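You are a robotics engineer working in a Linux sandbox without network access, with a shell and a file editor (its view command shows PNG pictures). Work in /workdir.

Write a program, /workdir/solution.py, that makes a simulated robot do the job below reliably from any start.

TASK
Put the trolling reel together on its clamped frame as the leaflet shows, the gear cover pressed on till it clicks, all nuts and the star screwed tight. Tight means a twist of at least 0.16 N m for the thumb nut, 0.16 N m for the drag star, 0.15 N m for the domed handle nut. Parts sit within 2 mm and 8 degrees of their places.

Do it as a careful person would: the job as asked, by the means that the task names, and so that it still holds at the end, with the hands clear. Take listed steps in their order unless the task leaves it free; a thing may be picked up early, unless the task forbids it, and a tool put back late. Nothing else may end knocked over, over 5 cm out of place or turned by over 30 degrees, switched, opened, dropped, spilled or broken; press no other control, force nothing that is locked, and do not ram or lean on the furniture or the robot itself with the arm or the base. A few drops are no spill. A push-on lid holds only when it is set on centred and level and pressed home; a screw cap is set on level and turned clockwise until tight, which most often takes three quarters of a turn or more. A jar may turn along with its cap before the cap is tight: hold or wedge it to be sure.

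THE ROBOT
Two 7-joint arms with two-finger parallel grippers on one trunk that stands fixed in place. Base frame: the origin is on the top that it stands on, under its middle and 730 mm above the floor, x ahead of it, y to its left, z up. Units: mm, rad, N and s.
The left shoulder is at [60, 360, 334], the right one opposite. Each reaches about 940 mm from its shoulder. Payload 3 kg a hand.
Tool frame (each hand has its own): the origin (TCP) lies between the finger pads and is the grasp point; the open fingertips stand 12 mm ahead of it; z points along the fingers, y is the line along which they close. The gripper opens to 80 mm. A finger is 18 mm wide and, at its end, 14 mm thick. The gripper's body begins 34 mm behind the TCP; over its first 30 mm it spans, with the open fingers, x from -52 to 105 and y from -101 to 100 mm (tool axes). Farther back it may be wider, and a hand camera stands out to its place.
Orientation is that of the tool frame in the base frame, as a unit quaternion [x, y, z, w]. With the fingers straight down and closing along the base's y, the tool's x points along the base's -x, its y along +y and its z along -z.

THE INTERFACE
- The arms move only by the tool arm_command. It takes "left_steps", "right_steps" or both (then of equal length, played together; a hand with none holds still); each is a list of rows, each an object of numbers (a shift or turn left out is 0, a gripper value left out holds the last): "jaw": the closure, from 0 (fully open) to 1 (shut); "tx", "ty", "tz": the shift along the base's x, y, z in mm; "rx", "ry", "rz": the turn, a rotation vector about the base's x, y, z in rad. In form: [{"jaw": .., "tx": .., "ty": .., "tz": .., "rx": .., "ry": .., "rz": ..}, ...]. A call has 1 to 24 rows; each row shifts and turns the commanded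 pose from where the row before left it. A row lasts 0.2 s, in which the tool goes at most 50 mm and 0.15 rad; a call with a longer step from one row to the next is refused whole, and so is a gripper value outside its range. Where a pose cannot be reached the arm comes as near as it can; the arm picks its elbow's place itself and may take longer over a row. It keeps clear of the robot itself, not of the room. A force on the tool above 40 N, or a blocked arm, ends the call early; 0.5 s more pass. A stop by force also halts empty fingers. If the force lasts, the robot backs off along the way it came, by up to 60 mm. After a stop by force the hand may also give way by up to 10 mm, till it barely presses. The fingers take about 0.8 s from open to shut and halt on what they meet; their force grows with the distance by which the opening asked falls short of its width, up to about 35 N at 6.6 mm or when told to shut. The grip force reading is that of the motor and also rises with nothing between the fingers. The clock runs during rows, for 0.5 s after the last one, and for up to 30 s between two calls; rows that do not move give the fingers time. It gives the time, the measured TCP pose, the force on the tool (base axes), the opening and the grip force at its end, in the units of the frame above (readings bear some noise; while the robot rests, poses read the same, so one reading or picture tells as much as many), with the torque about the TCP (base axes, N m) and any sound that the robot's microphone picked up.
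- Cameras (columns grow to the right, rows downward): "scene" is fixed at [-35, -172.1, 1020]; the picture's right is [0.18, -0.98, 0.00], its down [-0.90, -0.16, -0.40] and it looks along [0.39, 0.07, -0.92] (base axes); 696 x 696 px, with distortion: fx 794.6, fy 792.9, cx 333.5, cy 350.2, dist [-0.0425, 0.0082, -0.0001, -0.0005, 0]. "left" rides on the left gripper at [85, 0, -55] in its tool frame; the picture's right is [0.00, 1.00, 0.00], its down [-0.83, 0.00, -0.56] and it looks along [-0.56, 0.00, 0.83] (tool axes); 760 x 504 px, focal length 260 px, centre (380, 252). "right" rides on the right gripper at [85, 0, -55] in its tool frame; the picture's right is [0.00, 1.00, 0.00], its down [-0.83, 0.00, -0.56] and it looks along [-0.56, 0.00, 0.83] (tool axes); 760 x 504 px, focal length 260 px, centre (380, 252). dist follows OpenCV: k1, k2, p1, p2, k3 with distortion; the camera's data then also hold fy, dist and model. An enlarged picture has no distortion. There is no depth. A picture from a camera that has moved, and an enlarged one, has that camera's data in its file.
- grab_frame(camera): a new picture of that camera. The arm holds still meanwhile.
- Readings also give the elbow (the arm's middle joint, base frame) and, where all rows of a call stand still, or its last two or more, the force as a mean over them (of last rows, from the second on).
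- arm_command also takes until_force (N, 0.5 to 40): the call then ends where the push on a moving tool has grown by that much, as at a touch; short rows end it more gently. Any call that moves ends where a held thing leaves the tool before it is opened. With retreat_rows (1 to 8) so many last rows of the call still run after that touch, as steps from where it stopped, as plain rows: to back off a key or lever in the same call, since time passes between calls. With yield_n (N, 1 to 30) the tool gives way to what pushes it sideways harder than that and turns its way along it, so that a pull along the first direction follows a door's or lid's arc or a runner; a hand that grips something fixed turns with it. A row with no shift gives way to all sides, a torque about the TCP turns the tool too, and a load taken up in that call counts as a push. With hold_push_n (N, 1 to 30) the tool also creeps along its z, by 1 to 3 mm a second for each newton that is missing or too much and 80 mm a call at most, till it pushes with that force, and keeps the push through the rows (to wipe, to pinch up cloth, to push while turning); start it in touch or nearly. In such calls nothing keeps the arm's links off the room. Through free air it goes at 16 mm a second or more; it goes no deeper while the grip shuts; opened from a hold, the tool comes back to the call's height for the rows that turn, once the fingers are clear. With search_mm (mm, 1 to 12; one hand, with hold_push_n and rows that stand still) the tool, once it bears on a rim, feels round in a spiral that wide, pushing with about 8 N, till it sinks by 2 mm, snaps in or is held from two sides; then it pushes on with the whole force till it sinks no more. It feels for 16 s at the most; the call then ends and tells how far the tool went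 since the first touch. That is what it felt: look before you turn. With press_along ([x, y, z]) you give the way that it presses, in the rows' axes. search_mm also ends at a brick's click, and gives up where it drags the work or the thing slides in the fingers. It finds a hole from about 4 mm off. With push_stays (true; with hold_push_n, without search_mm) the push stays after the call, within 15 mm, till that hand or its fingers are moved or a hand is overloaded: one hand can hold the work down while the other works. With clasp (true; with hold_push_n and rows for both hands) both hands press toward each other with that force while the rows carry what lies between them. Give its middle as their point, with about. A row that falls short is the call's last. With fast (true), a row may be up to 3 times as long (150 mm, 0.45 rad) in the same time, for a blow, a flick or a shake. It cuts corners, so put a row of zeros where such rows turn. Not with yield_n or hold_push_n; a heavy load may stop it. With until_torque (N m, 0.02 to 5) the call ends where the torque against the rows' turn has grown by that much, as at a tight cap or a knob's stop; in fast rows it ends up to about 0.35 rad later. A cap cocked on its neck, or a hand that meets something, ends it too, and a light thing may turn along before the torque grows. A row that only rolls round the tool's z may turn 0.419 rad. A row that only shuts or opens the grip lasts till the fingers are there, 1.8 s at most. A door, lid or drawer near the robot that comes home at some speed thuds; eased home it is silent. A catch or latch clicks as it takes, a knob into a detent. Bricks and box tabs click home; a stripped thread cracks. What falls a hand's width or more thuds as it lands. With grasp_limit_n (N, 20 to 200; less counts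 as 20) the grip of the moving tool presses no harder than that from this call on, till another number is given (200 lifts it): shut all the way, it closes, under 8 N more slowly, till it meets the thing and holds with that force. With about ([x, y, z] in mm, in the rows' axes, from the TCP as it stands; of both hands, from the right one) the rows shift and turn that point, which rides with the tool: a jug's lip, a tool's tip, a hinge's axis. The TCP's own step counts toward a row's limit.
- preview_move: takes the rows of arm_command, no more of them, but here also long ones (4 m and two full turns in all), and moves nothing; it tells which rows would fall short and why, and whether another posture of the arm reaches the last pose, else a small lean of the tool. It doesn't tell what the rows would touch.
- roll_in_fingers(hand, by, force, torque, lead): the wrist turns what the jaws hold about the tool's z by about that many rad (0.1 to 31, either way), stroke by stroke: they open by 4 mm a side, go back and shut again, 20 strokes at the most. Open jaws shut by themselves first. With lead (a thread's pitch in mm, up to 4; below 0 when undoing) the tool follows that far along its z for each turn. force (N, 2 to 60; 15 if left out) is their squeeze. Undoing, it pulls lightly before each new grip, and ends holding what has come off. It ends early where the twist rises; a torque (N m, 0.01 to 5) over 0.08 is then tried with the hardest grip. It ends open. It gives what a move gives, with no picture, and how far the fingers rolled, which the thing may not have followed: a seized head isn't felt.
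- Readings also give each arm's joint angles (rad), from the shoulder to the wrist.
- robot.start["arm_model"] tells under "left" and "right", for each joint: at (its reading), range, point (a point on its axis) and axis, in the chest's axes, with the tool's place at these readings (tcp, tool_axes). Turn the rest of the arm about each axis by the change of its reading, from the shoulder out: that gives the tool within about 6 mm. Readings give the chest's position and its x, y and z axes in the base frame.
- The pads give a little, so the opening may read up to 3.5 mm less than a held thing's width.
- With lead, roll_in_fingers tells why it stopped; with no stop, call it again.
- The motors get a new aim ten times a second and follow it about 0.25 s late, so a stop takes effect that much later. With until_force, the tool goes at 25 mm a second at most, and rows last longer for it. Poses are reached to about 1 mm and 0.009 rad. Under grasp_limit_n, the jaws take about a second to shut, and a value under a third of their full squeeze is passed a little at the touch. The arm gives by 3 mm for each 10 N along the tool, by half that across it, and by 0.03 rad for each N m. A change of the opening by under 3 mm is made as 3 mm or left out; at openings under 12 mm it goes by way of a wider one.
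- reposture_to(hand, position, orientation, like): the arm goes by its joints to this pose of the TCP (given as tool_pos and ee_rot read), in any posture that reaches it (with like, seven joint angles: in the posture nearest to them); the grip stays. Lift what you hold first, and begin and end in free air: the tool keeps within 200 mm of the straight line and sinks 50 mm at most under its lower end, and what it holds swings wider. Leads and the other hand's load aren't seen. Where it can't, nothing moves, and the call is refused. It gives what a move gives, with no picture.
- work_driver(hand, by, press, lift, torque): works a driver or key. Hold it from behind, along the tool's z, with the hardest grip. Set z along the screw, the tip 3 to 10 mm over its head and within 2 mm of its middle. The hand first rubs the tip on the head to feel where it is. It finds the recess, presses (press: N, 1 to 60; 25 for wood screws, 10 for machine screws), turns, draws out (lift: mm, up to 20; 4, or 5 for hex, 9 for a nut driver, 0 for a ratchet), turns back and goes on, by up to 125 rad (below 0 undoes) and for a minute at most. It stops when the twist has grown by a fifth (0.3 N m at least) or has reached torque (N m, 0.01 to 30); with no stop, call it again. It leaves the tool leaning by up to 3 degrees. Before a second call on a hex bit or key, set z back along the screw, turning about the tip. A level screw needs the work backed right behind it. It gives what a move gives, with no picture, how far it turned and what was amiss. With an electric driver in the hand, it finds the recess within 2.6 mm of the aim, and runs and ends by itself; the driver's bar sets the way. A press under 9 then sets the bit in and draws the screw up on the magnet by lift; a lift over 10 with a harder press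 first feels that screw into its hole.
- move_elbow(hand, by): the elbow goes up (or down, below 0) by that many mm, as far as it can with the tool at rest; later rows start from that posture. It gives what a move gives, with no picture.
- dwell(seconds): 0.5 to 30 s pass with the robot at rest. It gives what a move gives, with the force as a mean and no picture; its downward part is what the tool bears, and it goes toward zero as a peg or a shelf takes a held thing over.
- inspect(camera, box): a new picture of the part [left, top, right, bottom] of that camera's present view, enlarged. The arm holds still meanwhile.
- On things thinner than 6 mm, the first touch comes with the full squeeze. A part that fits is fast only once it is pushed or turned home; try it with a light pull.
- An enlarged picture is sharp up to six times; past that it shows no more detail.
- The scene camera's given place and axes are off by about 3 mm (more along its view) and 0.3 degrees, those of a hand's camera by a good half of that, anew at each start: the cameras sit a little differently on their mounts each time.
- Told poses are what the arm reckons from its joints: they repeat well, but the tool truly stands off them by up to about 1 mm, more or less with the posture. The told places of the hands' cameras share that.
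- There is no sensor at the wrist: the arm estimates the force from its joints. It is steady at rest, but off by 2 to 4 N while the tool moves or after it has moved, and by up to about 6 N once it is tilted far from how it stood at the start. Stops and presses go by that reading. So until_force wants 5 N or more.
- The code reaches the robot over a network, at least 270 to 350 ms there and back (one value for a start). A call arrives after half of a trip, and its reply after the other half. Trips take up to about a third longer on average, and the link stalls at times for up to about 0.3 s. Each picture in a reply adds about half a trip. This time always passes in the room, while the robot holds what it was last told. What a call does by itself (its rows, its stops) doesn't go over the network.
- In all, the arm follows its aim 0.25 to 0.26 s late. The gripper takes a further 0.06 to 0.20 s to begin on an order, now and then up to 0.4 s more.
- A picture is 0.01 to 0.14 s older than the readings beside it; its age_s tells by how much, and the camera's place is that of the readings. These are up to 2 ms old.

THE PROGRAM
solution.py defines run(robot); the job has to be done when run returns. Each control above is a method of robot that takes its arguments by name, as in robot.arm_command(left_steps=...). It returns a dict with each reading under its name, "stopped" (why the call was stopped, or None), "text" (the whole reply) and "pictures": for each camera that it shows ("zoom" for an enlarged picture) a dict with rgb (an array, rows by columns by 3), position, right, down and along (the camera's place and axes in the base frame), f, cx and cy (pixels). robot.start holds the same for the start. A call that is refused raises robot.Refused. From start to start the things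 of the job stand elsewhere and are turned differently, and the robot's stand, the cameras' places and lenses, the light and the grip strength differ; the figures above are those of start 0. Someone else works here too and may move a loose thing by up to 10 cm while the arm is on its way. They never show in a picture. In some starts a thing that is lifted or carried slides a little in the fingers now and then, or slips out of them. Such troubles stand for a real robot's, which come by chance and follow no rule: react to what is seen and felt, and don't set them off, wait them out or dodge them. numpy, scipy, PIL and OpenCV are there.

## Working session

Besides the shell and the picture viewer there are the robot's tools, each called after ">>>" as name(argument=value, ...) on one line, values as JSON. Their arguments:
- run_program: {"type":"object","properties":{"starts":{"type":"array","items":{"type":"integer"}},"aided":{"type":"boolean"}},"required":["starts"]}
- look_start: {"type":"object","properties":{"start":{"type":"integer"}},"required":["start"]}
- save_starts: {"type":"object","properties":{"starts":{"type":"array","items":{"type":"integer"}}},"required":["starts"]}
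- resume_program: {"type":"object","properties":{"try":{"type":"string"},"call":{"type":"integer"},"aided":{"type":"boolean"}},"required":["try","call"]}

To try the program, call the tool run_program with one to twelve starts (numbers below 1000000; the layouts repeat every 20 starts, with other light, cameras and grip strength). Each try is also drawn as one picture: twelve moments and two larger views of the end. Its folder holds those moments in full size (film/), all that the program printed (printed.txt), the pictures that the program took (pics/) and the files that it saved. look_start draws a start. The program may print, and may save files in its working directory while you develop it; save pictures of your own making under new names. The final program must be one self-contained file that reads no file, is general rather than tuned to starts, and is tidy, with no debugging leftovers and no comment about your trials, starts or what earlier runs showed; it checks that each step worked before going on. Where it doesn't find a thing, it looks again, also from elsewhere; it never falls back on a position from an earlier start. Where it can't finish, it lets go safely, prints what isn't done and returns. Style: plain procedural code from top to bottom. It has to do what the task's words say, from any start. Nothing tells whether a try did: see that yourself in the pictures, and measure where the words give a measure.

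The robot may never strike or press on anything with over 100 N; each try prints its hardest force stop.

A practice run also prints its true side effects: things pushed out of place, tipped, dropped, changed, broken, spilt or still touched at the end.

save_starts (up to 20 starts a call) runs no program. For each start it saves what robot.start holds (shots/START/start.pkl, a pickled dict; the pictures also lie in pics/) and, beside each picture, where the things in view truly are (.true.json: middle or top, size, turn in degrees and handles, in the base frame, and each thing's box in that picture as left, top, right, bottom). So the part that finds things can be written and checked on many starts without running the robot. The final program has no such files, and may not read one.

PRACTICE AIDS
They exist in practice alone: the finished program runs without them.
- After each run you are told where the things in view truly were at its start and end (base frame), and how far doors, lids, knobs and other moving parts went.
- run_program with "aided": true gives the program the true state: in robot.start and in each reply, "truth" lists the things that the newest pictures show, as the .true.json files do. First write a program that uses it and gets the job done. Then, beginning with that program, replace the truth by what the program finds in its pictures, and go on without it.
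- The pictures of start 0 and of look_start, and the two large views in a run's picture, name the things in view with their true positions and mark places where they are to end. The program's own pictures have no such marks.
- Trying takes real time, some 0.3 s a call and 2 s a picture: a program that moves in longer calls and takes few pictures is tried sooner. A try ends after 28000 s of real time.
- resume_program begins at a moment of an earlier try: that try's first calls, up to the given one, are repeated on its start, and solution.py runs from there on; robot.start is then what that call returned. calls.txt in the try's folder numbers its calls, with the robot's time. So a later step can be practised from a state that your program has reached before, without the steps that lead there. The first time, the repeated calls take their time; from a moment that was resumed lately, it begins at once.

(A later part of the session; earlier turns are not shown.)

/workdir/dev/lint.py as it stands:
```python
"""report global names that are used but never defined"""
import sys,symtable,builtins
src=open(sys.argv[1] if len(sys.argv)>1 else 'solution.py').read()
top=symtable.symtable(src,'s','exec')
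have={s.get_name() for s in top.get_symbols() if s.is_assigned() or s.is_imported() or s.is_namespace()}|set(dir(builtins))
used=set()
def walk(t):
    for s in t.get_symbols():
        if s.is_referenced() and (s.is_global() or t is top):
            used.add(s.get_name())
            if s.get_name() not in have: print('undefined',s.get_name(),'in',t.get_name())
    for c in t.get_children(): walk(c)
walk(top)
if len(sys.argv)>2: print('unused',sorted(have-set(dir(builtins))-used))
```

```bash
cd /workdir; ls dev dev/src; wc -l dev/src/*; cat dev/build.sh
```

```text
dev:
L.sh
M.sh
O.py
P.py
V.py
build.sh
ds.py
e1.py
e10.py
e2.py
e3.py
e4.py
e5.py
e6.py
e7.py
e8.py
e9.py
ed.py
lib0.py
lib1.py
lint.py
log.txt
mock.py
mont.py
probe_show.py
resume
s53.py
src
src_033
src_035
src_037
src_038
src_ctx3
stats.py
survey1.py
survey2.py
t1.py
t10.py
t11.py
t12.py
t13.py
t14.py
t15.py
t16.py
t17.py
t18.py
t19.py
t2.py
t20.py
t21.py
t22.py
t23.py
t24.py
t25.py
t26.py
t27.py
t28.py
t29.py
t3.py
t30.py
t31.py
t32.py
t33.py
t34.py
t35.py
t36.py
t37.py
t38.py
t39.py
t4.py
t40.py
t41.py
t42.py
t43.py
t44.py
t45.py
t46.py
t47.py
t48.py
t48b.py
t49.py
t5.py
t50.py
t51.py
t52.py
t53.py
t54.py
t55.py
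t56.py
t57.py
t58.py
t59.py
t6.py
t60.py
t61.py
t62.py
t7.py
t70.py
t71.py
t72.py
t73.py
t74.py
t75.py
t76.py
t77.py
t78.py
t79.py
t8.py
t80.py
t81.py
t9.py
t90.py
t91.py
t92.py
vt.py
x_probe.py
x_probe2.py
x_probe3.py
zdev.py

dev/src:
a_head.py
b_shapes.py
b_smap.py
c_find.py
c_fit.py
d_arm.py
e_plan.py
f_look.py
g_job.py
    77 dev/src/a_head.py
   155 dev/src/b_shapes.py
    52 dev/src/b_smap.py
   284 dev/src/c_find.py
   103 dev/src/c_fit.py
   359 dev/src/d_arm.py
   327 dev/src/e_plan.py
   177 dev/src/f_look.py
   411 dev/src/g_job.py
  1945 total
#!/bin/bash
# build.sh [extra files]: dev build;  build.sh final
cd /workdir
if [ "$1" = final ]; then cat dev/src/*.py > solution.py; else cat dev/src/*.py dev/zdev.py "$@" > solution.py; fi
python3 dev/lint.py
```

```bash
cd /workdir; cat dev/src/e_plan.py
```

```text
# ---------------------------------------------------------------------------------------------------- planning

YAWS = np.arange(0, 360, 15)
ENDS, SIDES = np.array([90, 270]), np.array([0, 180])  # turns of the tool that close it along a part's x, or along its y
# Ways to hold each part: turns of the tool, the place between the pads, the fingertips' height over the part's bottom.
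# A part is put on the reel in the first of its ways; the others serve to get it out of a tight place.
GRIPS = {"foot": [(np.r_[ENDS, SIDES], (0, 0), 40)], "pillar": [(YAWS, (0, 0), 39)], "spool": [(YAWS, (0, 0), 68)],
         "head plate": [(YAWS, SHAFT, 35)], "thumb nut": [(YAWS, (0, 0), 2.5)], "main gear": [(YAWS, (0, 0), -4)],
         "pinion": [(YAWS, (0, 0), 2.5)], "black washer": [(YAWS, (0, 0), -5)], "steel washer": [(YAWS, (0, 0), -4)],
         "sleeve": [(YAWS, (0, 0), 3)], "star": [(YAWS[::4], (0, 0), -3)], "domed nut": [(YAWS, (0, 0), 2.5)],
         "cover": [(np.r_[SIDES, SIDES + 12, SIDES - 12], (0, 0), 15),
                   (np.r_[SIDES + 24, SIDES - 24], (0, 0), 11), (np.r_[ENDS, ENDS + 15, ENDS - 15], (-8.3, 0), 11)],
         "handle": [(ENDS, (0, 0), 0.5), *[(YAWS, (0, y), 10) for y in (-48, 48)]]}
PITCHES = (0, 10, -10, 20, -20, 30, -30, 38, -38, 45, -45, 48, 52, -52, 58)
SIDE_PITCHES = (75, -75, 90, -90, 105, -105, -125, -132, 160, -160, 180)  # for parts that lie or are upside down
LOOSE_GRIPS = ((0, 0), (4, 0), (8, 0), (0, 12), (0, 24))  # rolls and drags to fall back on, in a tight place
ROUND = ("pillar", "spool", "thumb nut", "main gear", "pinion", "black washer", "steel washer", "sleeve", "star", "domed nut")
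WASHERS = ("black washer", "steel washer")
TWIST, SIXTH = 0.17, 60 * DEG  # the torque in N m that counts as tight, and the turn from one arm of the star to the next
LEAST_PITCHES = np.array([-38, -30, -18])  # at lower pitches the camera meets the table, by the height of the grip
MOST_LEAN = 24  # a part set down with more lean may fall over


def leaflet_steps():
    """The leaflet's steps, in order.

    Each has its part's seat, the depth by which the part is let down on to it and how far it may be left to slide by
    itself. A threaded part also has its thread's lead and the height that it is then screwed down by.
    """
    steps = [("foot", RODS[0], 30, 75, 0), *[("pillar", rod, 30, 75, 10) for rod in RODS[1:]], ("spool", (0, 0), 21, 76, 0),
             ("head plate", (0, 0), 86, 27, 0), *[("thumb nut", rod, 99, 6, 0, 0.8, 5) for rod in RODS],
             ("main gear", SHAFT, 96, 60, 24), ("pinion", (0, 0), 94, 19, 14), ("black washer", SHAFT, 106, 50, 18),
             ("steel washer", SHAFT, 109, 47, 15), ("sleeve", SHAFT, 112, 44, 9), ("cover", SHAFT, 95.5, 61, 4),
             ("star", SHAFT, 134, 22, 0, 1.0, 6), ("handle", SHAFT, 142.5, 14, 0), ("domed nut", SHAFT, 152, 4, 0, 1.0, 6)]
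    return [SimpleNamespace(kind=kind, seat=job.frame @ shift(*place, height), depth=depth, drop=drop, thread=thread, part=None)
            for kind, place, height, depth, drop, *thread in steps]


def grip_pose(place, tips, yaw, pitch):
    """The tool's pose on a part. From above, the fingers' lowest corner is at the height of the tips."""
    if abs(pitch) > 60 * DEG:
        return shift(*place, tips + 7) @ downward(yaw, pitch) @ shift(z=-8)
    depth = 12 - 7 * np.cos(pitch) ** 4  # where the part's axis crosses the middle of the pads
    return (shift(*place, tips + (12 - depth) * np.cos(pitch) + 9 * abs(np.sin(pitch))) @ downward(yaw, pitch)
            @ shift(z=-depth))


def pinched(kind, grip):
    """The part's width between the pads, or 0 if they miss it or if the hand would touch it elsewhere."""
    points = placed(inverse(grip), SHAPES[kind].skin)
    near = (np.abs(points - [0, 0, 1.75]) < [9, 42, 9.75]).all(1)
    if near.sum() < 8 or abs(points[near, 1].max() + points[near, 1].min()) > 3:
        return 0
    width = np.ptp(points[near, 1])
    boxes = np.vstack([finger_boxes(width + 2), np.add(HAND_BOXES, [[-3], [3]])])
    return 0 if ((points[:, None] > boxes[:, 0]) & (points[:, None] < boxes[:, 1])).all(2).any() else width


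def grips_on(part, roll=0, drag=0):
    """The grips that suit the part as it lies, each with the tool's pose over it.

    The standing foot may also be taken askew; it then turns as the fingers shut. With a roll, one end of the hand is
    raised and the part tips with it. With a drag the tool stands that far aside, and one finger draws the part over.
    A pitched hand reaches a washer on a flat top only with the fingers' lowest corners, so these are set at its middle.
    """
    shape, top, ways = SHAPES[part.kind], body(part)[:, 2].max(), []
    ground = np.where(job.heights < middle_of(part)[2], job.heights, job.ground)
    ends = [part.pose] + [part.pose @ turned_about(shape.middle * [0, 0, 1], (np.pi, 0, 0))] * (part.kind in REVERSIBLE)
    standing = max(end[2, 2] for end in ends) > 0.7
    skews = (0, 15, -15, 28, -28, 38, -38) if standing and part.kind == "foot" else [0]
    for lying, skew, (number, (yaws, place, height)) in product(ends, skews, enumerate(GRIPS[part.kind])):
        for yaw, pitch in product(ENDS if skew else yaws, PITCHES + (() if standing else SIDE_PITCHES)):
            grip, end = grip_pose(place, height, yaw * DEG, pitch * DEG), lying @ turn(z=skew * DEG)
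            line = (end @ grip)[:3, 1] * [1, 1, 0]
            end = shift(*drag * line) @ turned_about(placed(end, shape.middle), roll * DEG * np.cross(line, [0, 0, 1])) @ end
            if (end @ grip)[2, 2] > -0.45 or abs((end @ grip)[2, 1]) > 0.3 or not 0 < (width := pinched(part.kind, grip)) < 74 - 2 * abs(drag):
                continue
            tips = grid([-9, 0, 9], np.outer([-1, 1], width / 2 + np.array([0, 7, 14, 20])).ravel(), [12])
            rise = max(0.0, 0.7 - headroom(ground, (end @ grip)[None], tips)[0])
            pose = shift(z=rise) @ end @ grip
            if standing and part.kind in WASHERS and rise > 2:
                corner = placed(pose, [-9 * np.sign(pose[2, 0]), 0, 12])
                pose = shift(*(placed(end, shape.middle) - corner)[:2] * abs(pitch) / (abs(pitch) + 9)) @ pose
            shallow = pose if standing else pose @ shift(z=-2)  # on what lies, the pads have to reach past the widest place
            if rise == 0 or abs(pinched(part.kind, inverse(end) @ shallow) - width) < (2 if standing else 1):
                over = shift(z=max(24, top + 12 - placed(pose, tips)[:, 2].min())) @ pose
                ways.append(SimpleNamespace(end=end, grip=inverse(end) @ pose, over=over, width=width, yaw=yaw, pitch=pitch,
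                                            span=2 * round(width / 2 + abs(skew) / 4 + abs(drag)), rise=rise,
                                            final=number == 0 and abs(pitch) <= 52 and not roll,
                                            cost=10 * np.arccos(min(-pose[2, 2], 1)) + 10 * abs(pose[2, 1]) + (rise + abs(skew) + abs(drag)) / 3))
    return ways


def picks(ways):
    """Those of the grips that the working hand can get to, each with its opening and cost; the cheapest first."""
    found = []
    for span, play_room in product({way.span for way in ways}, (14, 7)):
        alike, opening = [way for way in ways if way.span == span], min(span + play_room, 80)
        poses = np.array([np.linspace(way.end @ way.grip, way.over, 3) for way in alike])
        joints, grade = graded(poses, (min(way.width for way in alike), opening))
        costs = effort(poses[:, 2], joints[:, 2]) + 10 / grade.min(1).clip(1, 8) + (14 - play_room) / 5
        found += [SimpleNamespace(**{**vars(way), "hand": job.hand, "opening": opening, "cost": way.cost + cost})
                  for way, cost, margins, angles in zip(alike, costs, grade, joints) if margins.min() and np.ptp(angles[:, 6]) < 1]
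    return sorted(found, key=lambda way: way.cost)


def puts(seats, depth, drop, grip, width):
    """The ways to let a part down on to one of the seats, the cheapest first. Each tells how far short to let go."""
    shorts = np.unique(np.linspace(0, drop, 4))
    poses = np.array([[shift(z=rise) @ seat @ grip for rise in (*shorts, (drop + depth) / 2, depth + 10)] for seat in seats])
    joints, grade = graded(poses, (width, width + 7))
    ways = []
    for seat, angles, margins, cost in zip(seats, joints, grade, effort(poses[:, -1], joints[:, -1])):
        ways += [SimpleNamespace(seat=seat, short=short, cost=cost + 10 / min(margins[number:].min(), 8) + short / 5)
                 for number, short in enumerate(shorts) if margins[number:].min() and np.ptp(angles[number:, 6]) < 1]
    return sorted(ways, key=lambda way: way.cost)


def reel_puts(step, grip, width):
    turns = YAWS if step.kind in ROUND else SIDES if step.kind == "handle" else [0]
    return puts([step.seat @ turn(z=yaw * DEG) for yaw in turns], step.depth, step.drop, grip, width)


def by_hands(function, *given):
    """The ways that the function finds for either hand, the cheapest first. A change of hands costs extra."""
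    working, ways = job.hand, []
    for job.hand in HANDS:
        ways += [SimpleNamespace(**{**vars(way), "hand": job.hand, "cost": way.cost + 0.5 * (job.hand != working)})
                 for way in function(*given)]
    job.hand = working
    return sorted(ways, key=lambda way: way.cost)


def direct_picks(grips, step):
    """The picks from which the working hand can go on to put the part on the reel, with the cost of both."""
    found, best_puts = [], {}
    for way in picks([way for way in grips if way.final]):
        if found and way.cost > min(other.cost for other in found) - 1:
            break
        key = (way.pitch, 0 if step.kind in ROUND else way.yaw)
        if key not in best_puts:
            best_puts[key] = [(put.cost, shift(z=put.short) @ put.seat @ way.grip) for put in reel_puts(step, way.grip, way.width)[:1]]
        found += [SimpleNamespace(**{**vars(way), "cost": way.cost + cost + abs(way.pitch) / 20}, spot=None, goal=goal)
                  for cost, goal in best_puts[key]]
    return found


def free_spots(kind, near):
    """Level places with room for a part of this kind, apart from each other and from hard places; open ones near the point first."""
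    size = int(SHAPES[kind].radius + 8) // 2 * 2 + 1
    level = cv2.dilate(job.maps[2], np.ones((size, size))) == cv2.erode(job.ground, np.ones((size, size)))
    rooms = [np.minimum(MAP_CELL * cv2.distanceTransform(np.uint8(job.maps[2] < top), cv2.DIST_L2, 3), 130) for top in (12, 32)]
    spots = placed(job.frame, grid(np.arange(-200, 171, 10), np.arange(-330, 291, 10), [0]))
    spots[:, 2] = job.ground[cells(spots)]
    reach = norm(spots[:, :2] - shoulder(job.hand)[:2])
    costs = (norm(spots - near) / 150 - sum(rooms)[cells(spots)] / 40 + (np.abs(reach - 550) - 200).clip(0) / 20
             + (165 - norm(spots - job.frame[:3, 3])).clip(0) / 8)
    found = []
    for spot in spots[np.argsort(costs)]:
        if (level[cells(spot)] and spot[2] < 10 and all(norm(spot - other) > 70 for other in found)
                and all(norm(spot - other) > 170 for other in job.hard_places)):
            found.append(spot)
    return found


def tippings(pitch, rest):
    """How far to turn a part about the closing line to set it down upright (0), on its side (90) or upside down (180).

    The part is held at the pitch. In a steep grip it is set down leaning, and rights itself. The least lean comes first.
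    """
    tip = min((rest, -rest), key=lambda tip: abs(wrapped(pitch + tip - 20, 360)))
    held = wrapped(pitch + tip, 360)
    return sorted(set(tip + np.clip(LEAST_PITCHES - held, 0, MOST_LEAN))) if -52 <= held <= 58 else []


def puts_at(spot, kind, pose, grip, width):
    """The ways to set a part down on a spot as it lies in the pose, but for a turn about the upright."""
    pose = shift(*-placed(pose, SHAPES[kind].middle)) @ pose
    pose[2, 3] -= placed(pose, SHAPES[kind].skin)[:, 2].min()
    return puts([shift(*spot) @ turn(z=yaw * DEG) @ pose for yaw in YAWS], 25, 0, grip, width)


def aside_puts(kind, spot, grip, width, tips):
    """The ways to set a part down on a spot, turned about the closing line by the first tip that works. Tall parts are stood straight."""
    poses = [turn(*(0 if kind in TALL and abs(tip) < 45 else tip * DEG) * grip[:3, 1]) for tip in tips]
    return next(filter(None, (puts_at(spot, kind, pose, grip, width) for pose in poses)), [])


def at_rest(kind, pose):
    """The pose that a part takes when it is let go in this one."""
    shape, axis = SHAPES[kind], pose[:3, 2]
    righted = unit(axis * ([0, 0, 1] if abs(axis[2]) > 0.7 else [1, 1, 0]))
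    level = turned_about(placed(pose, shape.middle), unit(np.cross(axis, righted)) * np.arccos(min(axis @ righted, 1))) @ pose
    return shift(z=placed(pose, shape.skin)[:, 2].min() - placed(level, shape.skin)[:, 2].min()) @ level


def aside_picks(grips, part, step, rest):
    """The best pick to set the part down in that rest, at a spot from which it can go on to the reel or to a better rest."""
    ways = picks([way for way in grips if tippings(way.pitch, rest)])
    ways = sorted({(way.pitch, way.final): way for way in reversed(ways)}.values(), key=lambda way: way.cost)
    found = []
    for number, spot in enumerate(free_spots(part.kind, part.pose[:3, 3])[:8] if ways else ()):
        options = [(way, aside_puts(part.kind, spot, way.grip, way.width, tippings(way.pitch, rest))) for way in ways[:3]]
        for way, put in [(way, put) for way, some in options for put in some[:1 if part.kind in ROUND and not rest else 12:3]][:5]:
            later = grips_on(SimpleNamespace(kind=part.kind, pose=at_rest(part.kind, put.seat)))
            onward = (by_hands(picks, [grip for grip in later if tippings(grip.pitch, rest - 90)]) if rest
                      else by_hands(direct_picks, later, step))
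            found += [SimpleNamespace(**{**vars(way), "cost": way.cost + put.cost + then.cost}, spot=put.seat, goal=put.seat @ way.grip)
                      for then in onward[:1]]
            if onward and onward[0].cost < 10 + 3 * number:
                return found
    return found


def end_picks(part):
    """The best pick to lift a lying part out of a tight place by its two ends, and to lay it down on a free spot."""
    middle, top, grips = middle_of(part), body(part)[:, 2].max(), []
    for side, pitch, aside, depth in product(ENDS, PITCHES[:11], (0, 3, -3, 6, -6), (8, 6, 4.5)):
        pose = grip_pose(middle[:2], top - depth, np.arctan2(*part.pose[1::-1, 2]) + side * DEG, pitch * DEG) @ shift(x=aside)
        grip = inverse(part.pose) @ pose
        if 0 < (width := pinched(part.kind, grip @ shift(z=-1.5))) < 70:
            grips.append(SimpleNamespace(end=part.pose, grip=grip, over=shift(z=24) @ pose, width=width, span=2 * round(width / 2),
                                         rise=1, cost=30 - depth + abs(pitch) / 5 + abs(aside) / 2))
    for way, spot in product(picks(grips)[:3], free_spots(part.kind, middle)[:4]):
        for put in puts_at(spot, part.kind, part.pose, way.grip, way.width)[:1]:
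            return [SimpleNamespace(**vars(way), spot=put.seat, goal=put.seat @ way.grip)]
    return []


def plan_for(part, step, aside, change=0):
    """The best way to take the part: for the reel if that can be done, or else to set it down elsewhere, as upright as may be.

    The change is the extra cost of going over to the other hand.
    """
    def cost(way):
        return way.cost + change * (way.hand != job.hand)

    update_maps(without=part)
    ways = []
    offsets = (0, 5, -5) if part.kind in ROUND and part.kind != "star" else [0]  # finer turns of the tool, where needed
    for (roll, drag), offset in product(LOOSE_GRIPS[:1 if part.kind in TALL else None], offsets):
        if any(cost(way) < 36 for way in ways):
            break
        turned = SimpleNamespace(kind=part.kind, pose=part.pose @ turn(z=offset * DEG))
        grips = grips_on(turned, roll, drag) + (grips_on(turned, -roll, -drag) if roll or drag else [])
        found = [] if aside else by_hands(direct_picks, grips, step)
        for rest in (0, 90, 180)[:1 + round(np.arccos(np.clip(max([way.end[2, 2] for way in grips], default=1), -1, 1)) / (90 * DEG))]:
            if not found or not rest and found[0].cost > 24:
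                found += by_hands(aside_picks, grips, part, step, rest)
        ways += found
    if abs(part.pose[2, 2]) < 0.25 and all(cost(way) > 30 for way in ways):
        ways += by_hands(end_picks, part)
    update_maps()
    way = min(ways, key=cost, default=None)
    if way and way.hand == job.hand and any(map(is_barred, (way.over, way.end @ way.grip, way.goal, shift(z=40) @ way.goal))):
        return plan_for(part, step, aside, change)
    return way


def slides(part):
    """The ways to draw the part to a more open place with the shut fingers on its top, the cheapest first."""
    points, middle, moves = body(part), middle_of(part), []
    tops, bottom = points[points[:, 2] > points[:, 2].max() - 1], points[:, 2].min()
    crowding = cv2.GaussianBlur((job.heights - bottom).clip(0, 60), (0, 0), 12)
    for bearing, length in grid(YAWS * DEG, (20, 40, 60)):
        move = length * turn(z=bearing)[:3, 0]
        swept = points + np.linspace(0, move, 12)[:, None]
        caught = (job.heights[cells(swept)] > swept[..., 2] + 1.5).mean(1)
        if caught.max() < caught[0] + 0.03 and job.maps[2][cells(middle + move)] > bottom - 10:
            moves.append(move)
    top, found = tops[norm(tops - tops.mean(0)).argmin()], []
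    edges = [(0, 0), (0, 6), (0, -6), *[(pitch, x * np.sign(pitch)) for pitch in (20, -20, 38, -38, 52) for x in (9, 4)]]
    touches = np.array([shift(*top) @ downward(yaw * DEG, pitch * DEG) @ shift(x, y, -12) for (pitch, x), y, yaw in product(edges, (0, -8, 8), YAWS)])
    touches = touches[graded(touches, 1)[1] > 0][:150]
    for move in sorted(moves, key=lambda move: crowding[cells(middle + move)])[:8 * bool(len(touches))]:
        poses = np.array([[shift(*aside) @ touch for aside in ((0, 0, 25), 0 * move, move / 2, move)] for touch in touches])
        joints, grade = graded(poses, 1)
        costs = (effort(poses[:, 0], joints[:, 0]) + 10 / grade.min(1).clip(1, 8) + norm(touches[:, :3, 3] - top - [0, 0, 12]) / 2
                 + 2 * crowding[cells(middle + move)])
        found += [SimpleNamespace(over=over, move=move, cost=cost) for over, cost, margins in zip(poses[:, 0], costs, grade) if margins.min()]
    return sorted(found, key=lambda way: way.cost)


def pick_costs(part, parts, reel):
    """The costs of all picks of the part, the lowest first, if only these parts lay about and the reel were this one."""
    known, job.parts, job.reel = (job.parts, job.reel), parts, reel
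    update_maps(without=part)
    costs = [way.cost for way in by_hands(picks, grips_on(part))]
    job.parts, job.reel = known
    update_maps()
    return costs


def shut_in(part):
    """Whether the part will be much harder to take than now, or in few ways only, once the reel has grown up to its step."""
    before = job.steps[:max(number for number, step in enumerate(job.steps) if step.kind == part.kind)]
    others = [other for other in job.parts if other.kind == part.kind or all(step.kind != other.kind for step in before)]
    later = pick_costs(part, others, [SimpleNamespace(kind=step.kind, pose=step.seat) for step in before])
    return len(later) < 9 or later[0] > min(pick_costs(part, job.parts, job.reel), default=99) + 4


def screw_grip(step, height, yaw, pitch):
    """The tool's pose for screwing the step's part, which stands at this height.

    The fingertips keep clear of the handle under the domed nut, and an upright hand passes over the shaft beside a thumb nut.
    """
    _, place, tips = GRIPS[step.kind][0]
    lowest = step.seat[2, 3] + (3.5 if step.kind == "thumb nut" and not pitch else -1 if step.kind == "domed nut" else -10)
    return shift(*step.seat[:2, 3]) @ grip_pose(place, max(height + tips, lowest), yaw, pitch)


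def strokes(step, opening):
    """The clear strokes for screwing the step's part: pitch, first yaw and sweep. The cheapest come first."""
    pose, spacing = step.part.pose, 60 if step.kind == "star" else 5  # the fingers go between the star's arms
    yaws, found = yaw_of(pose) + np.arange(0, 360, 5) * DEG, []
    for pitch in np.array([0, 10, -10, 15, -15, 20, -20, 25, -25, 30, -30]) * DEG:
        poses = np.array([[screw_grip(step, step.seat[2, 3] + rise, yaw, pitch) for rise in (-step.thread[1], 0, 20)] for yaw in yaws])
        joints, grade = graded(poses, opening)
        costs = effort(poses[:, 2], joints[:, 2]) / 2 + 20 * abs(pitch)
        for margin, first in product((4, 2), range(0, len(yaws), spacing // 5)):
            clear = (grade.min(1) >= margin) & (np.abs(joints[:, 0, 6] - np.roll(joints[:, 0, 6], 1)) < 1)
            sweep = 5 * (np.argmin(np.r_[clear[first - np.arange(61)], False]) - 1) // spacing * spacing
            if sweep >= 15:
                found.append(SimpleNamespace(pitch=pitch, yaw=yaws[first], sweep=sweep * DEG, cost=costs[first] + 400 / sweep + 24 / margin))
    return sorted(found, key=lambda stroke: stroke.cost)
```

```bash
cd /workdir; cat dev/src/g_job.py
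```

```text
# ---------------------------------------------------------------------------------------------------- handling

def holds(width):
    return abs(reading("grip_width") + 1.1 - width) < 3 + width / 12 and reading("grip_force") > 10


def check_hold():
    if not holds(job.held.width):
        raise Setback(f"the {job.held.part.kind} is not in the hand as it should be")


def unlist(part):
    job.parts, job.reel = [[other for other in parts if other is not part] for parts in (job.parts, job.reel)]


def take(part, way, views):
    """Grips the part, after a last look from right above it, and lifts it clear."""
    travel(way.over, way.opening)
    last = picture(middle_of(part), SHAPES[part.kind].radius + 10)
    if refined(part.kind, part.pose, [last], [1.5, 1.5, 0.5, 0.01, 0.01, 0.03], (3, 1.5, 0.7))[1] < 0.3:
        raise Setback(f"the {part.kind} has moved")
    change = refined(part.kind, part.pose, [*views, last], [2, 2, 1, 0.003, 0.003, 0.03], (2, 1, 0.6))[0] @ inverse(part.pose)
    goal = change @ way.end @ way.grip
    settle(change @ way.over)
    for _ in range(2):
        if tool()[2, 3] > goal[2, 3] + 3:
            play(rows_between(tool(), shift(z=4) @ goal, 5) + rows_down(6 if way.rise else 4, 1), until_force=7)
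    if tool()[2, 3] > goal[2, 3] + 3:
        raise Setback(f"the fingers met something on their way down to the {part.kind}")
    play([jaw_row(0)])
    off_x, _, off_z = (inverse(goal) @ tool())[:3, 3]
    if not holds(way.width) or play(rows_between(goal, change @ way.over, 8), until_force=20)["stopped"] and holds(way.width):
        play([jaw_row(way.opening)])
        raise Setback(f"the {part.kind} did not come with the hand")
    job.held = SimpleNamespace(part=part, grip=way.grip @ shift(x=off_x, z=off_z), width=way.width)
    unlist(part)
    update_maps()
    check_hold()


def has_slid():
    """Looks at the part in the hand, corrects the grip and tells whether that has changed by much."""
    def slid(moves, *reaches):
        loose = [refined(kind, hand @ move @ held, views, [3, 1, 3, 0.08, 0.15, 0.08], reaches, axes=hand[:3, :3]) for move in moves]
        return [(pose, 0.8 * score) for pose, score in loose]

    kind, hand, held = job.held.part.kind, tool(), inverse(job.held.grip)
    views = [picture(placed(hand @ held, SHAPES[kind].middle), SHAPES[kind].radius + 6)]
    fits = [refined(kind, hand @ shift(z / 4, y, z) @ held @ turn(z=yaw), views, [0.5, 0.7, 0.8, 0.015, 0.015, 0.015], (1.5, 0.8, 0.5), axes=hand[:3, :3])
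            for y, z, yaw in grid((0, -1, 1), (0, -1.3, 1.3), (0, -0.05, 0.05) if kind == "cover" else [0])]
    moves = [shift(x, y, z) @ turn(y=pitch) for x, y, z, pitch in grid((-5, 0, 5), (-1, 1), (0, 5), np.linspace(-0.5, 0.5, 5))]
    fits += slid(moves, 4, 2, 1, 0.5)
    if max(score for _, score in fits) < 0.42:  # it may have swung far round
        moves = [turn(y=pitch) @ shift(z=z) @ turn(z=yaw) for pitch, z, yaw in grid(np.linspace(-1.2, 1.2, 17), range(0, 30, 4), np.linspace(-0.5, 0.5, 5))]
        fits += slid([move for move in moves if holds(pinched(kind, inverse(move @ held)))], 10, 5, 2, 1, 0.5)
    found = max(fits, key=lambda pair: pair[1])[0]
    job.held.grip = inverse(found) @ hand
    move, spin = difference(hand @ held, found)
    return norm(move) > 3 or norm(spin) > 0.1


def let_go():
    """Opens the fingers a little and draws them up and away. Gives the part, in the pose that it was left in."""
    part, opening = job.held.part, max(job.held.width, reading("grip_width")) + 7
    part.pose, job.held = tool() @ inverse(job.held.grip), None
    play([jaw_row(opening)])
    play(rows_down(-22, 8))
    return part


def set_aside(spot, unsure=False):
    """Sets the held part down on a free spot."""
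    travel(shift(z=35) @ spot @ job.held.grip)
    has_slid()
    settle(shift(z=25) @ spot @ job.held.grip)
    play(rows_down(30, 1.5), until_force=6)
    part = let_go()
    part.pose = at_rest(part.kind, part.pose)
    part.dropped = bool(unsure or part.pose[2, 2] < 0.7)
    job.dropped |= {part.kind: middle_of(part)} if part.dropped else {}
    job.parts.append(part)
    update_maps()


def let_down(goal):
    """Feels the held part down till the tool is at the goal, and tells whether it got there."""
    for _ in range(2):
        play(rows_down(tool()[2, 3] - goal[2, 3] + 1.5, 2), until_force=7)
        check_hold()
        if tool()[2, 3] > goal[2, 3] + 2.2:
            play(rows_down(0, 1) * 3, hold_push_n=10, search_mm=3, press_along=[0, 0, -1])
        move, spin = difference(goal, tool())
        if norm(move[:2]) > 6 or norm(spin[:2]) > 0.09:
            break
        if move[2] < 2.2:
            return True
    return False


def add_to_reel(part, step, seat):
    unlist(part)
    step.part, part.pose = part, seat
    job.reel.append(part)
    update_maps()


def put_on(step):
    """Carries the held part to its seat, lets it down on to it and lets go."""
    job.clicked = False
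    for _ in range(5):
        ways = reel_puts(step, job.held.grip, job.held.width)
        if not ways:
            break
        seat = ways[0].seat
        travel(shift(z=step.depth + 10) @ seat @ job.held.grip)
        check_hold()
        if has_slid():
            continue
        settle(shift(z=step.depth + 3) @ seat @ job.held.grip)
        if let_down(shift(z=ways[0].short) @ seat @ job.held.grip):
            return add_to_reel(let_go(), step, seat)
        checked(play(rows_down(tool()[2, 3] - (seat @ job.held.grip)[2, 3] - step.depth - 10, 8)))
    raise Setback(f"the {step.kind} does not go on")


def fetch(part, aside=False):
    """Takes the part with the hand that suits it best, to the reel or else to a free spot. Tells whether there was a way."""
    step = min([step for step in job.steps if step.kind == part.kind], key=lambda step: bool(step.part))
    for other in [other for other in job.parts if middle_of(other)[2] > middle_of(part)[2] + 2 and overlap(part, other)]:
        fetch(other, True)  # it lies on top
    way = plan_for(part, step, aside)
    for _ in range(3):
        use(way.hand if way else nearest_hand(middle_of(part)))
        views = examine(part)
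        way = plan_for(part, step, aside, 8)
        if not way:
            break
        if way.hand == job.hand:
            take(part, way, views)
            if way.spot is None:
                put_on(step)
            else:
                set_aside(way.spot)
            return True
    return False


def slide(part):
    """Draws the part to a more open place with the fingertips on its top. Tells whether there was a way."""
    update_maps(without=part)
    ways = by_hands(slides, part)
    update_maps()
    for way in ways[:1]:
        use(way.hand)
        travel(way.over, 1)
        play(rows_down(29, 2), until_force=6)
        play(rows_down(2.5, 3) + rows_between(np.eye(4), shift(*way.move), 4), until_force=25)
        part.pose, part.dropped = shift(*way.move / 2) @ part.pose, True  # it may have come all the way, or not at all
        job.dropped[part.kind] = middle_of(part)
        checked(play(rows_down(-25, 8)))
        update_maps()
    return bool(ways)


def make_room(part):
    """Moves away the nearest neighbour of a part that the hand cannot get at, or the part itself if that is of no use."""
    job.hard_places.append(middle_of(part))
    neighbours = sorted(job.parts, key=lambda other: norm(middle_of(other) - middle_of(part)))[1:]
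    if not (not pick_costs(part, [], job.reel) and slide(part)
            or any(fetch(other, True) for other in neighbours if norm(middle_of(other) - middle_of(part)) < 170) or slide(part)):
        job.stale = True
        raise Setback(f"the hand cannot get at the {part.kind}")


def lose(part):
    """Notes that a part has to be looked for anew, round the place where it was last."""
    unlist(part)
    job.lost.append((part.kind, middle_of(part)))
    job.dropped[part.kind] = middle_of(part)


def recover():
    """Gets the hand free after a setback. What it still holds is set down, on a free spot if one can be got to."""
    call("dwell", seconds=1)
    update_maps()
    for spot in free_spots(job.held.part.kind, tool()[:3, 3])[:8] if job.held else ():
        if job.held and reading("grip_width") > 3:
            kind, grip = job.held.part.kind, job.held.grip
            tips = [tip for rest in (0, 90, 180) for tip in tippings(np.arctan2(grip[2, 0], -grip[2, 2]) / DEG, rest)]
            ways = aside_puts(kind, spot, grip, job.held.width, tips)
            if ways:
                attempt(set_aside, ways[0].seat, True)
    if job.held:
        if reading("grip_width") > 3:
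            play(rows_down(tool()[2, 3], 4), until_force=6)
        lose(let_go())
    else:
        play([jaw_row(reading("grip_width") + 8)] * int(reading("grip_force") > 8) + rows_down(-25, 8))


def attempt(action, *given):
    """Tries an action once and tells whether it worked. The pose that the hand was after is shunned if it did not."""
    try:
        action(*given)
        return True
    except (Setback, ValueError, IndexError, cv2.error) as reason:  # the last three come of pictures that show nothing of use
        print(f"Setback: {reason}.")
        job.failures.append((job.hand, job.aim))
        return False


def persist(action, *given, tries=20):
    """Tries an action again and again, and tells whether it worked in the end."""
    for _ in range(tries):
        if attempt(action, *given):
            return True
        attempt(recover)
    return False


# ---------------------------------------------------------------------------------------------------- fastening

def askew(pose, step):
    """How far the step's part is turned from its seat, where that matters."""
    return 0 if step.kind in ROUND else abs(wrapped(yaw_of(pose) - yaw_of(step.seat), np.pi))


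def give_up_seat(step, reason):
    lose(step.part)
    step.part = None
    raise Setback(f"the {step.kind} {reason}")


def check_seat(step):
    """Makes sure by sight that the step's part is on its seat. Of a threaded part, it notes how far down and round it is."""
    way_down, views = step.thread[1] if step.thread else 0, []
    for _ in range(2):
        views = two_looks(middle_of(step.part), SHAPES[step.kind].radius + 10, 40 * DEG, views)
        pose, score = seen_on_reel(step, views, np.arange(-way_down, step.depth, 1.5 if step.thread else 3))
        if score > 0.5 and -way_down - 2.3 < pose[2, 3] - step.seat[2, 3] < 2.3 and askew(pose, step) < 6 * DEG:
            step.part.pose = pose if step.thread else step.part.pose
            return
    give_up_seat(step, "is not on its seat")


def click_home(step):
    """Presses the cover down with the fingertips on both sides of the sleeve, harder each time, till it clicks."""
    poses = np.array([step.seat @ shift(z=66) @ downward(yaw * DEG) for yaw in YAWS])
    for force, pace in ((22, 1), (32, 1), (40, 1), (40, 3)):
        if not job.clicked:
            use(nearest_hand(step.seat[:3, 3]))
            settle(shift(z=-24) @ poses[travel_to_best(poses, np.zeros(len(poses)), 25)])
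            play(rows_down(27, pace), until_force=force)
            checked(play(rows_down(-30, 8)))
    if not job.clicked:
        give_up_seat(step, "does not click")


def screw(step, stroke, opening):
    """Turns the step's part clockwise, stroke by stroke, and tells whether it was felt to be tight.

    The last strokes are short rolls that feel the twist, which a pitched hand cannot make. On a tight nut the pads
    slip, but not on the star, so that is rolled from a turn earlier.
    """
    part, (lead, way_down) = step.part, step.thread
    home = step.seat[2, 3] - way_down
    left = 2 * np.pi * np.clip(part.pose[2, 3] - home, 0, way_down) / lead
    travel(shift(z=20) @ screw_grip(step, part.pose[2, 3], stroke.yaw, stroke.pitch), opening)
    if passable_share([screw_grip(step, home, stroke.yaw - share, stroke.pitch) for share in np.linspace(0, stroke.sweep, 12)]) < 1:
        raise Setback(f"the arm cannot get round the {step.kind}")
    checked(play(rows_down(20, 4), until_force=10))
    tight = False
    while not tight and left > -5 * np.pi:
        plain = stroke.sweep if stroke.pitch else (left + (-2 if step.kind == "star" else 0.8) * np.pi) // SIXTH * SIXTH
        sweep = min(stroke.sweep, max(plain, SIXTH))
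        shares = np.linspace(0, sweep, 1 + int(np.ceil(sweep / (0.145 if stroke.pitch else 0.4))))
        heights = home + (left - shares).clip(0) * lead / 2 / np.pi
        poses = [screw_grip(step, height, stroke.yaw - share, stroke.pitch) for height, share in zip(heights, shares)]
        rows = [rows_between(*pair, twist=1)[0] for pair in zip(poses, poses[1:])]
        if plain > 0:
            stop = play(rows_between(tool(), poses[0]) + [jaw_row(0)] + rows, until_torque=0.5)["stopped"]
            if not opening - 22 < reading("grip_width") < opening - 4 or "force" in (stop or ""):
                raise Setback(f"the fingers do not get round with the {step.kind}")
            tight = bool(stop) and step.kind == "star"
        else:
            checked(play(rows_between(tool(), poses[0])))
            reply = call("roll_in_fingers", hand=job.hand, by=sweep, force=60, torque=TWIST, lead=lead)
            tight = "rose to the torque" in reply["text"]
        done = np.argmin([row_count(tool(), other) for other in poses])
        left -= max(shares[done], sweep / 2)
        part.pose[2, 3] = heights[done]
        back = [{key: -value for key, value in row.items()} for row in rows[:done]][::-1]
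        checked(play([jaw_row(opening)] + ([] if tight else back)))
    checked(play(rows_down(-20, 8)))
    return tight


def tighten(step):
    """Screws the step's part down till it is tight and seen to be home. One that was home and is turned on is tight too."""
    opening, nearly_home = 62 if step.kind == "star" else 29, step.seat[2, 3] - step.thread[1] + 1.6
    for _ in range(4):
        update_maps(without=step.part)
        ways = by_hands(strokes, step, opening)
        update_maps()
        if not ways:
            break
        use(ways[0].hand)
        was_home = step.part.pose[2, 3] < nearly_home
        tight = screw(step, ways[0], opening) or was_home
        check_seat(step)
        if tight and step.part.pose[2, 3] < nearly_home:
            return update_maps()
    raise Setback(f"the {step.kind} does not get tight")


# ---------------------------------------------------------------------------------------------------- the job

def get_ready():
    """Finds the frame, learns from it how both cameras sit, and lists the parts."""
    set_frame(find_frame())
    job.unseen = 105
    update_maps()
    first = nearest_hand(job.frame[:3, 3])
    use(HANDS[1 - HANDS.index(first)])
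    other = calibrate()[0]
    use(first)
    pose, views = calibrate()
    job.biases[other_hand()] += (pose - other)[:3, 3]
    set_frame(pose)
    job.reel = [SimpleNamespace(kind="frame", pose=pose)]
    survey(views)


def catch_up():
    """Looks for lost parts, and over the whole workplace if the list is still not right.

    For a dropped part that this does not show well, it looks now on the reel and now in a ring round where it fell.
    """
    while job.lost:
        job.stale = not hunt(*job.lost.pop()) or job.stale
    if job.stale:
        survey()
        for kind, place in job.dropped.items():
            ring = [place + 190 * turn(z=step * SIXTH + job.surveys)[:3, 0] for step in range(6)]
            for point in [job.frame[:3, 3]] * (job.surveys % 2) + ring * (job.surveys % 3 == 1):
                if sum(part.kind == kind and part.score > 0.5 for part in job.parts) < wanted(kind):
                    attempt(hunt, kind, point)


def on_seat(part, step):
    here, there = body(part), placed(step.seat, SHAPES[step.kind].skin)
    return np.abs([here.min(0) - there.min(0), here.max(0) - there.max(0)]).max() < 3 and askew(part.pose, step) < 4 * DEG


def bring(step):
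    """Gets a part for the step on to its seat, by way of free spots if need be."""
    for _ in range(6):
        catch_up()
        parts = sorted([part for part in job.parts if part.kind == step.kind], key=lambda part: -part.score * (1 + part.dropped))
        seated = [part for part in parts if on_seat(part, step)]  # a part that slipped out over its seat may have slid on
        if not parts:
            job.stale = True
            job.dropped.setdefault(step.kind, job.frame[:3, 3])
            raise Setback(f"the {step.kind} was not found")
        if seated:
            add_to_reel(seated[0], step, step.seat.copy())
        elif not any(fetch(part) for part in parts):
            make_room(parts[0])
        if step.part:
            return
    raise Setback(f"the {step.kind} does not come to lie well")


def clear_the_way():
    """Moves away the parts that the growing reel would shut in."""
    catch_up()
    for part in list(job.parts):
        if norm(middle_of(part) - job.frame[:3, 3]) < 220 and shut_in(part) and not fetch(part, True):
            make_room(part)
            fetch(part, True)


def do_step(step):
    """Does what is left of one step of the leaflet."""
    if not step.part:
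        bring(step)
    check_seat(step)
    if step.kind == "cover":
        click_home(step)
    if step.thread:
        tighten(step)


def run(robot):
    vars(job).update(robot=robot, readings=robot.start, arms=robot.start["arm_model"], chest=np.array(robot.start["chest position"]),
                     mounts={hand: np.eye(4) for hand in HANDS}, biases={hand: np.zeros(3) for hand in HANDS},
                     hand=HANDS[0], held=None, aim=np.eye(4), frame=np.eye(4), parts=[], reel=[], clicked=False,
                     failures=[], barred=[], mistakes=[], hard_places=[], lost=[], dropped={}, surveys=0, stale=False)
    ready = persist(get_ready)
    job.steps = leaflet_steps()
    left = list(job.steps)
    while ready and left:
        if left[0].kind in ("foot", "head plate"):
            persist(clear_the_way, tries=4)
        if not persist(do_step, left[0]):
            break
        left.pop(0)
    persist(park, tries=4)
    print("Not done: " + ", ".join(step.kind for step in left) if left else "The reel is put together.")
```

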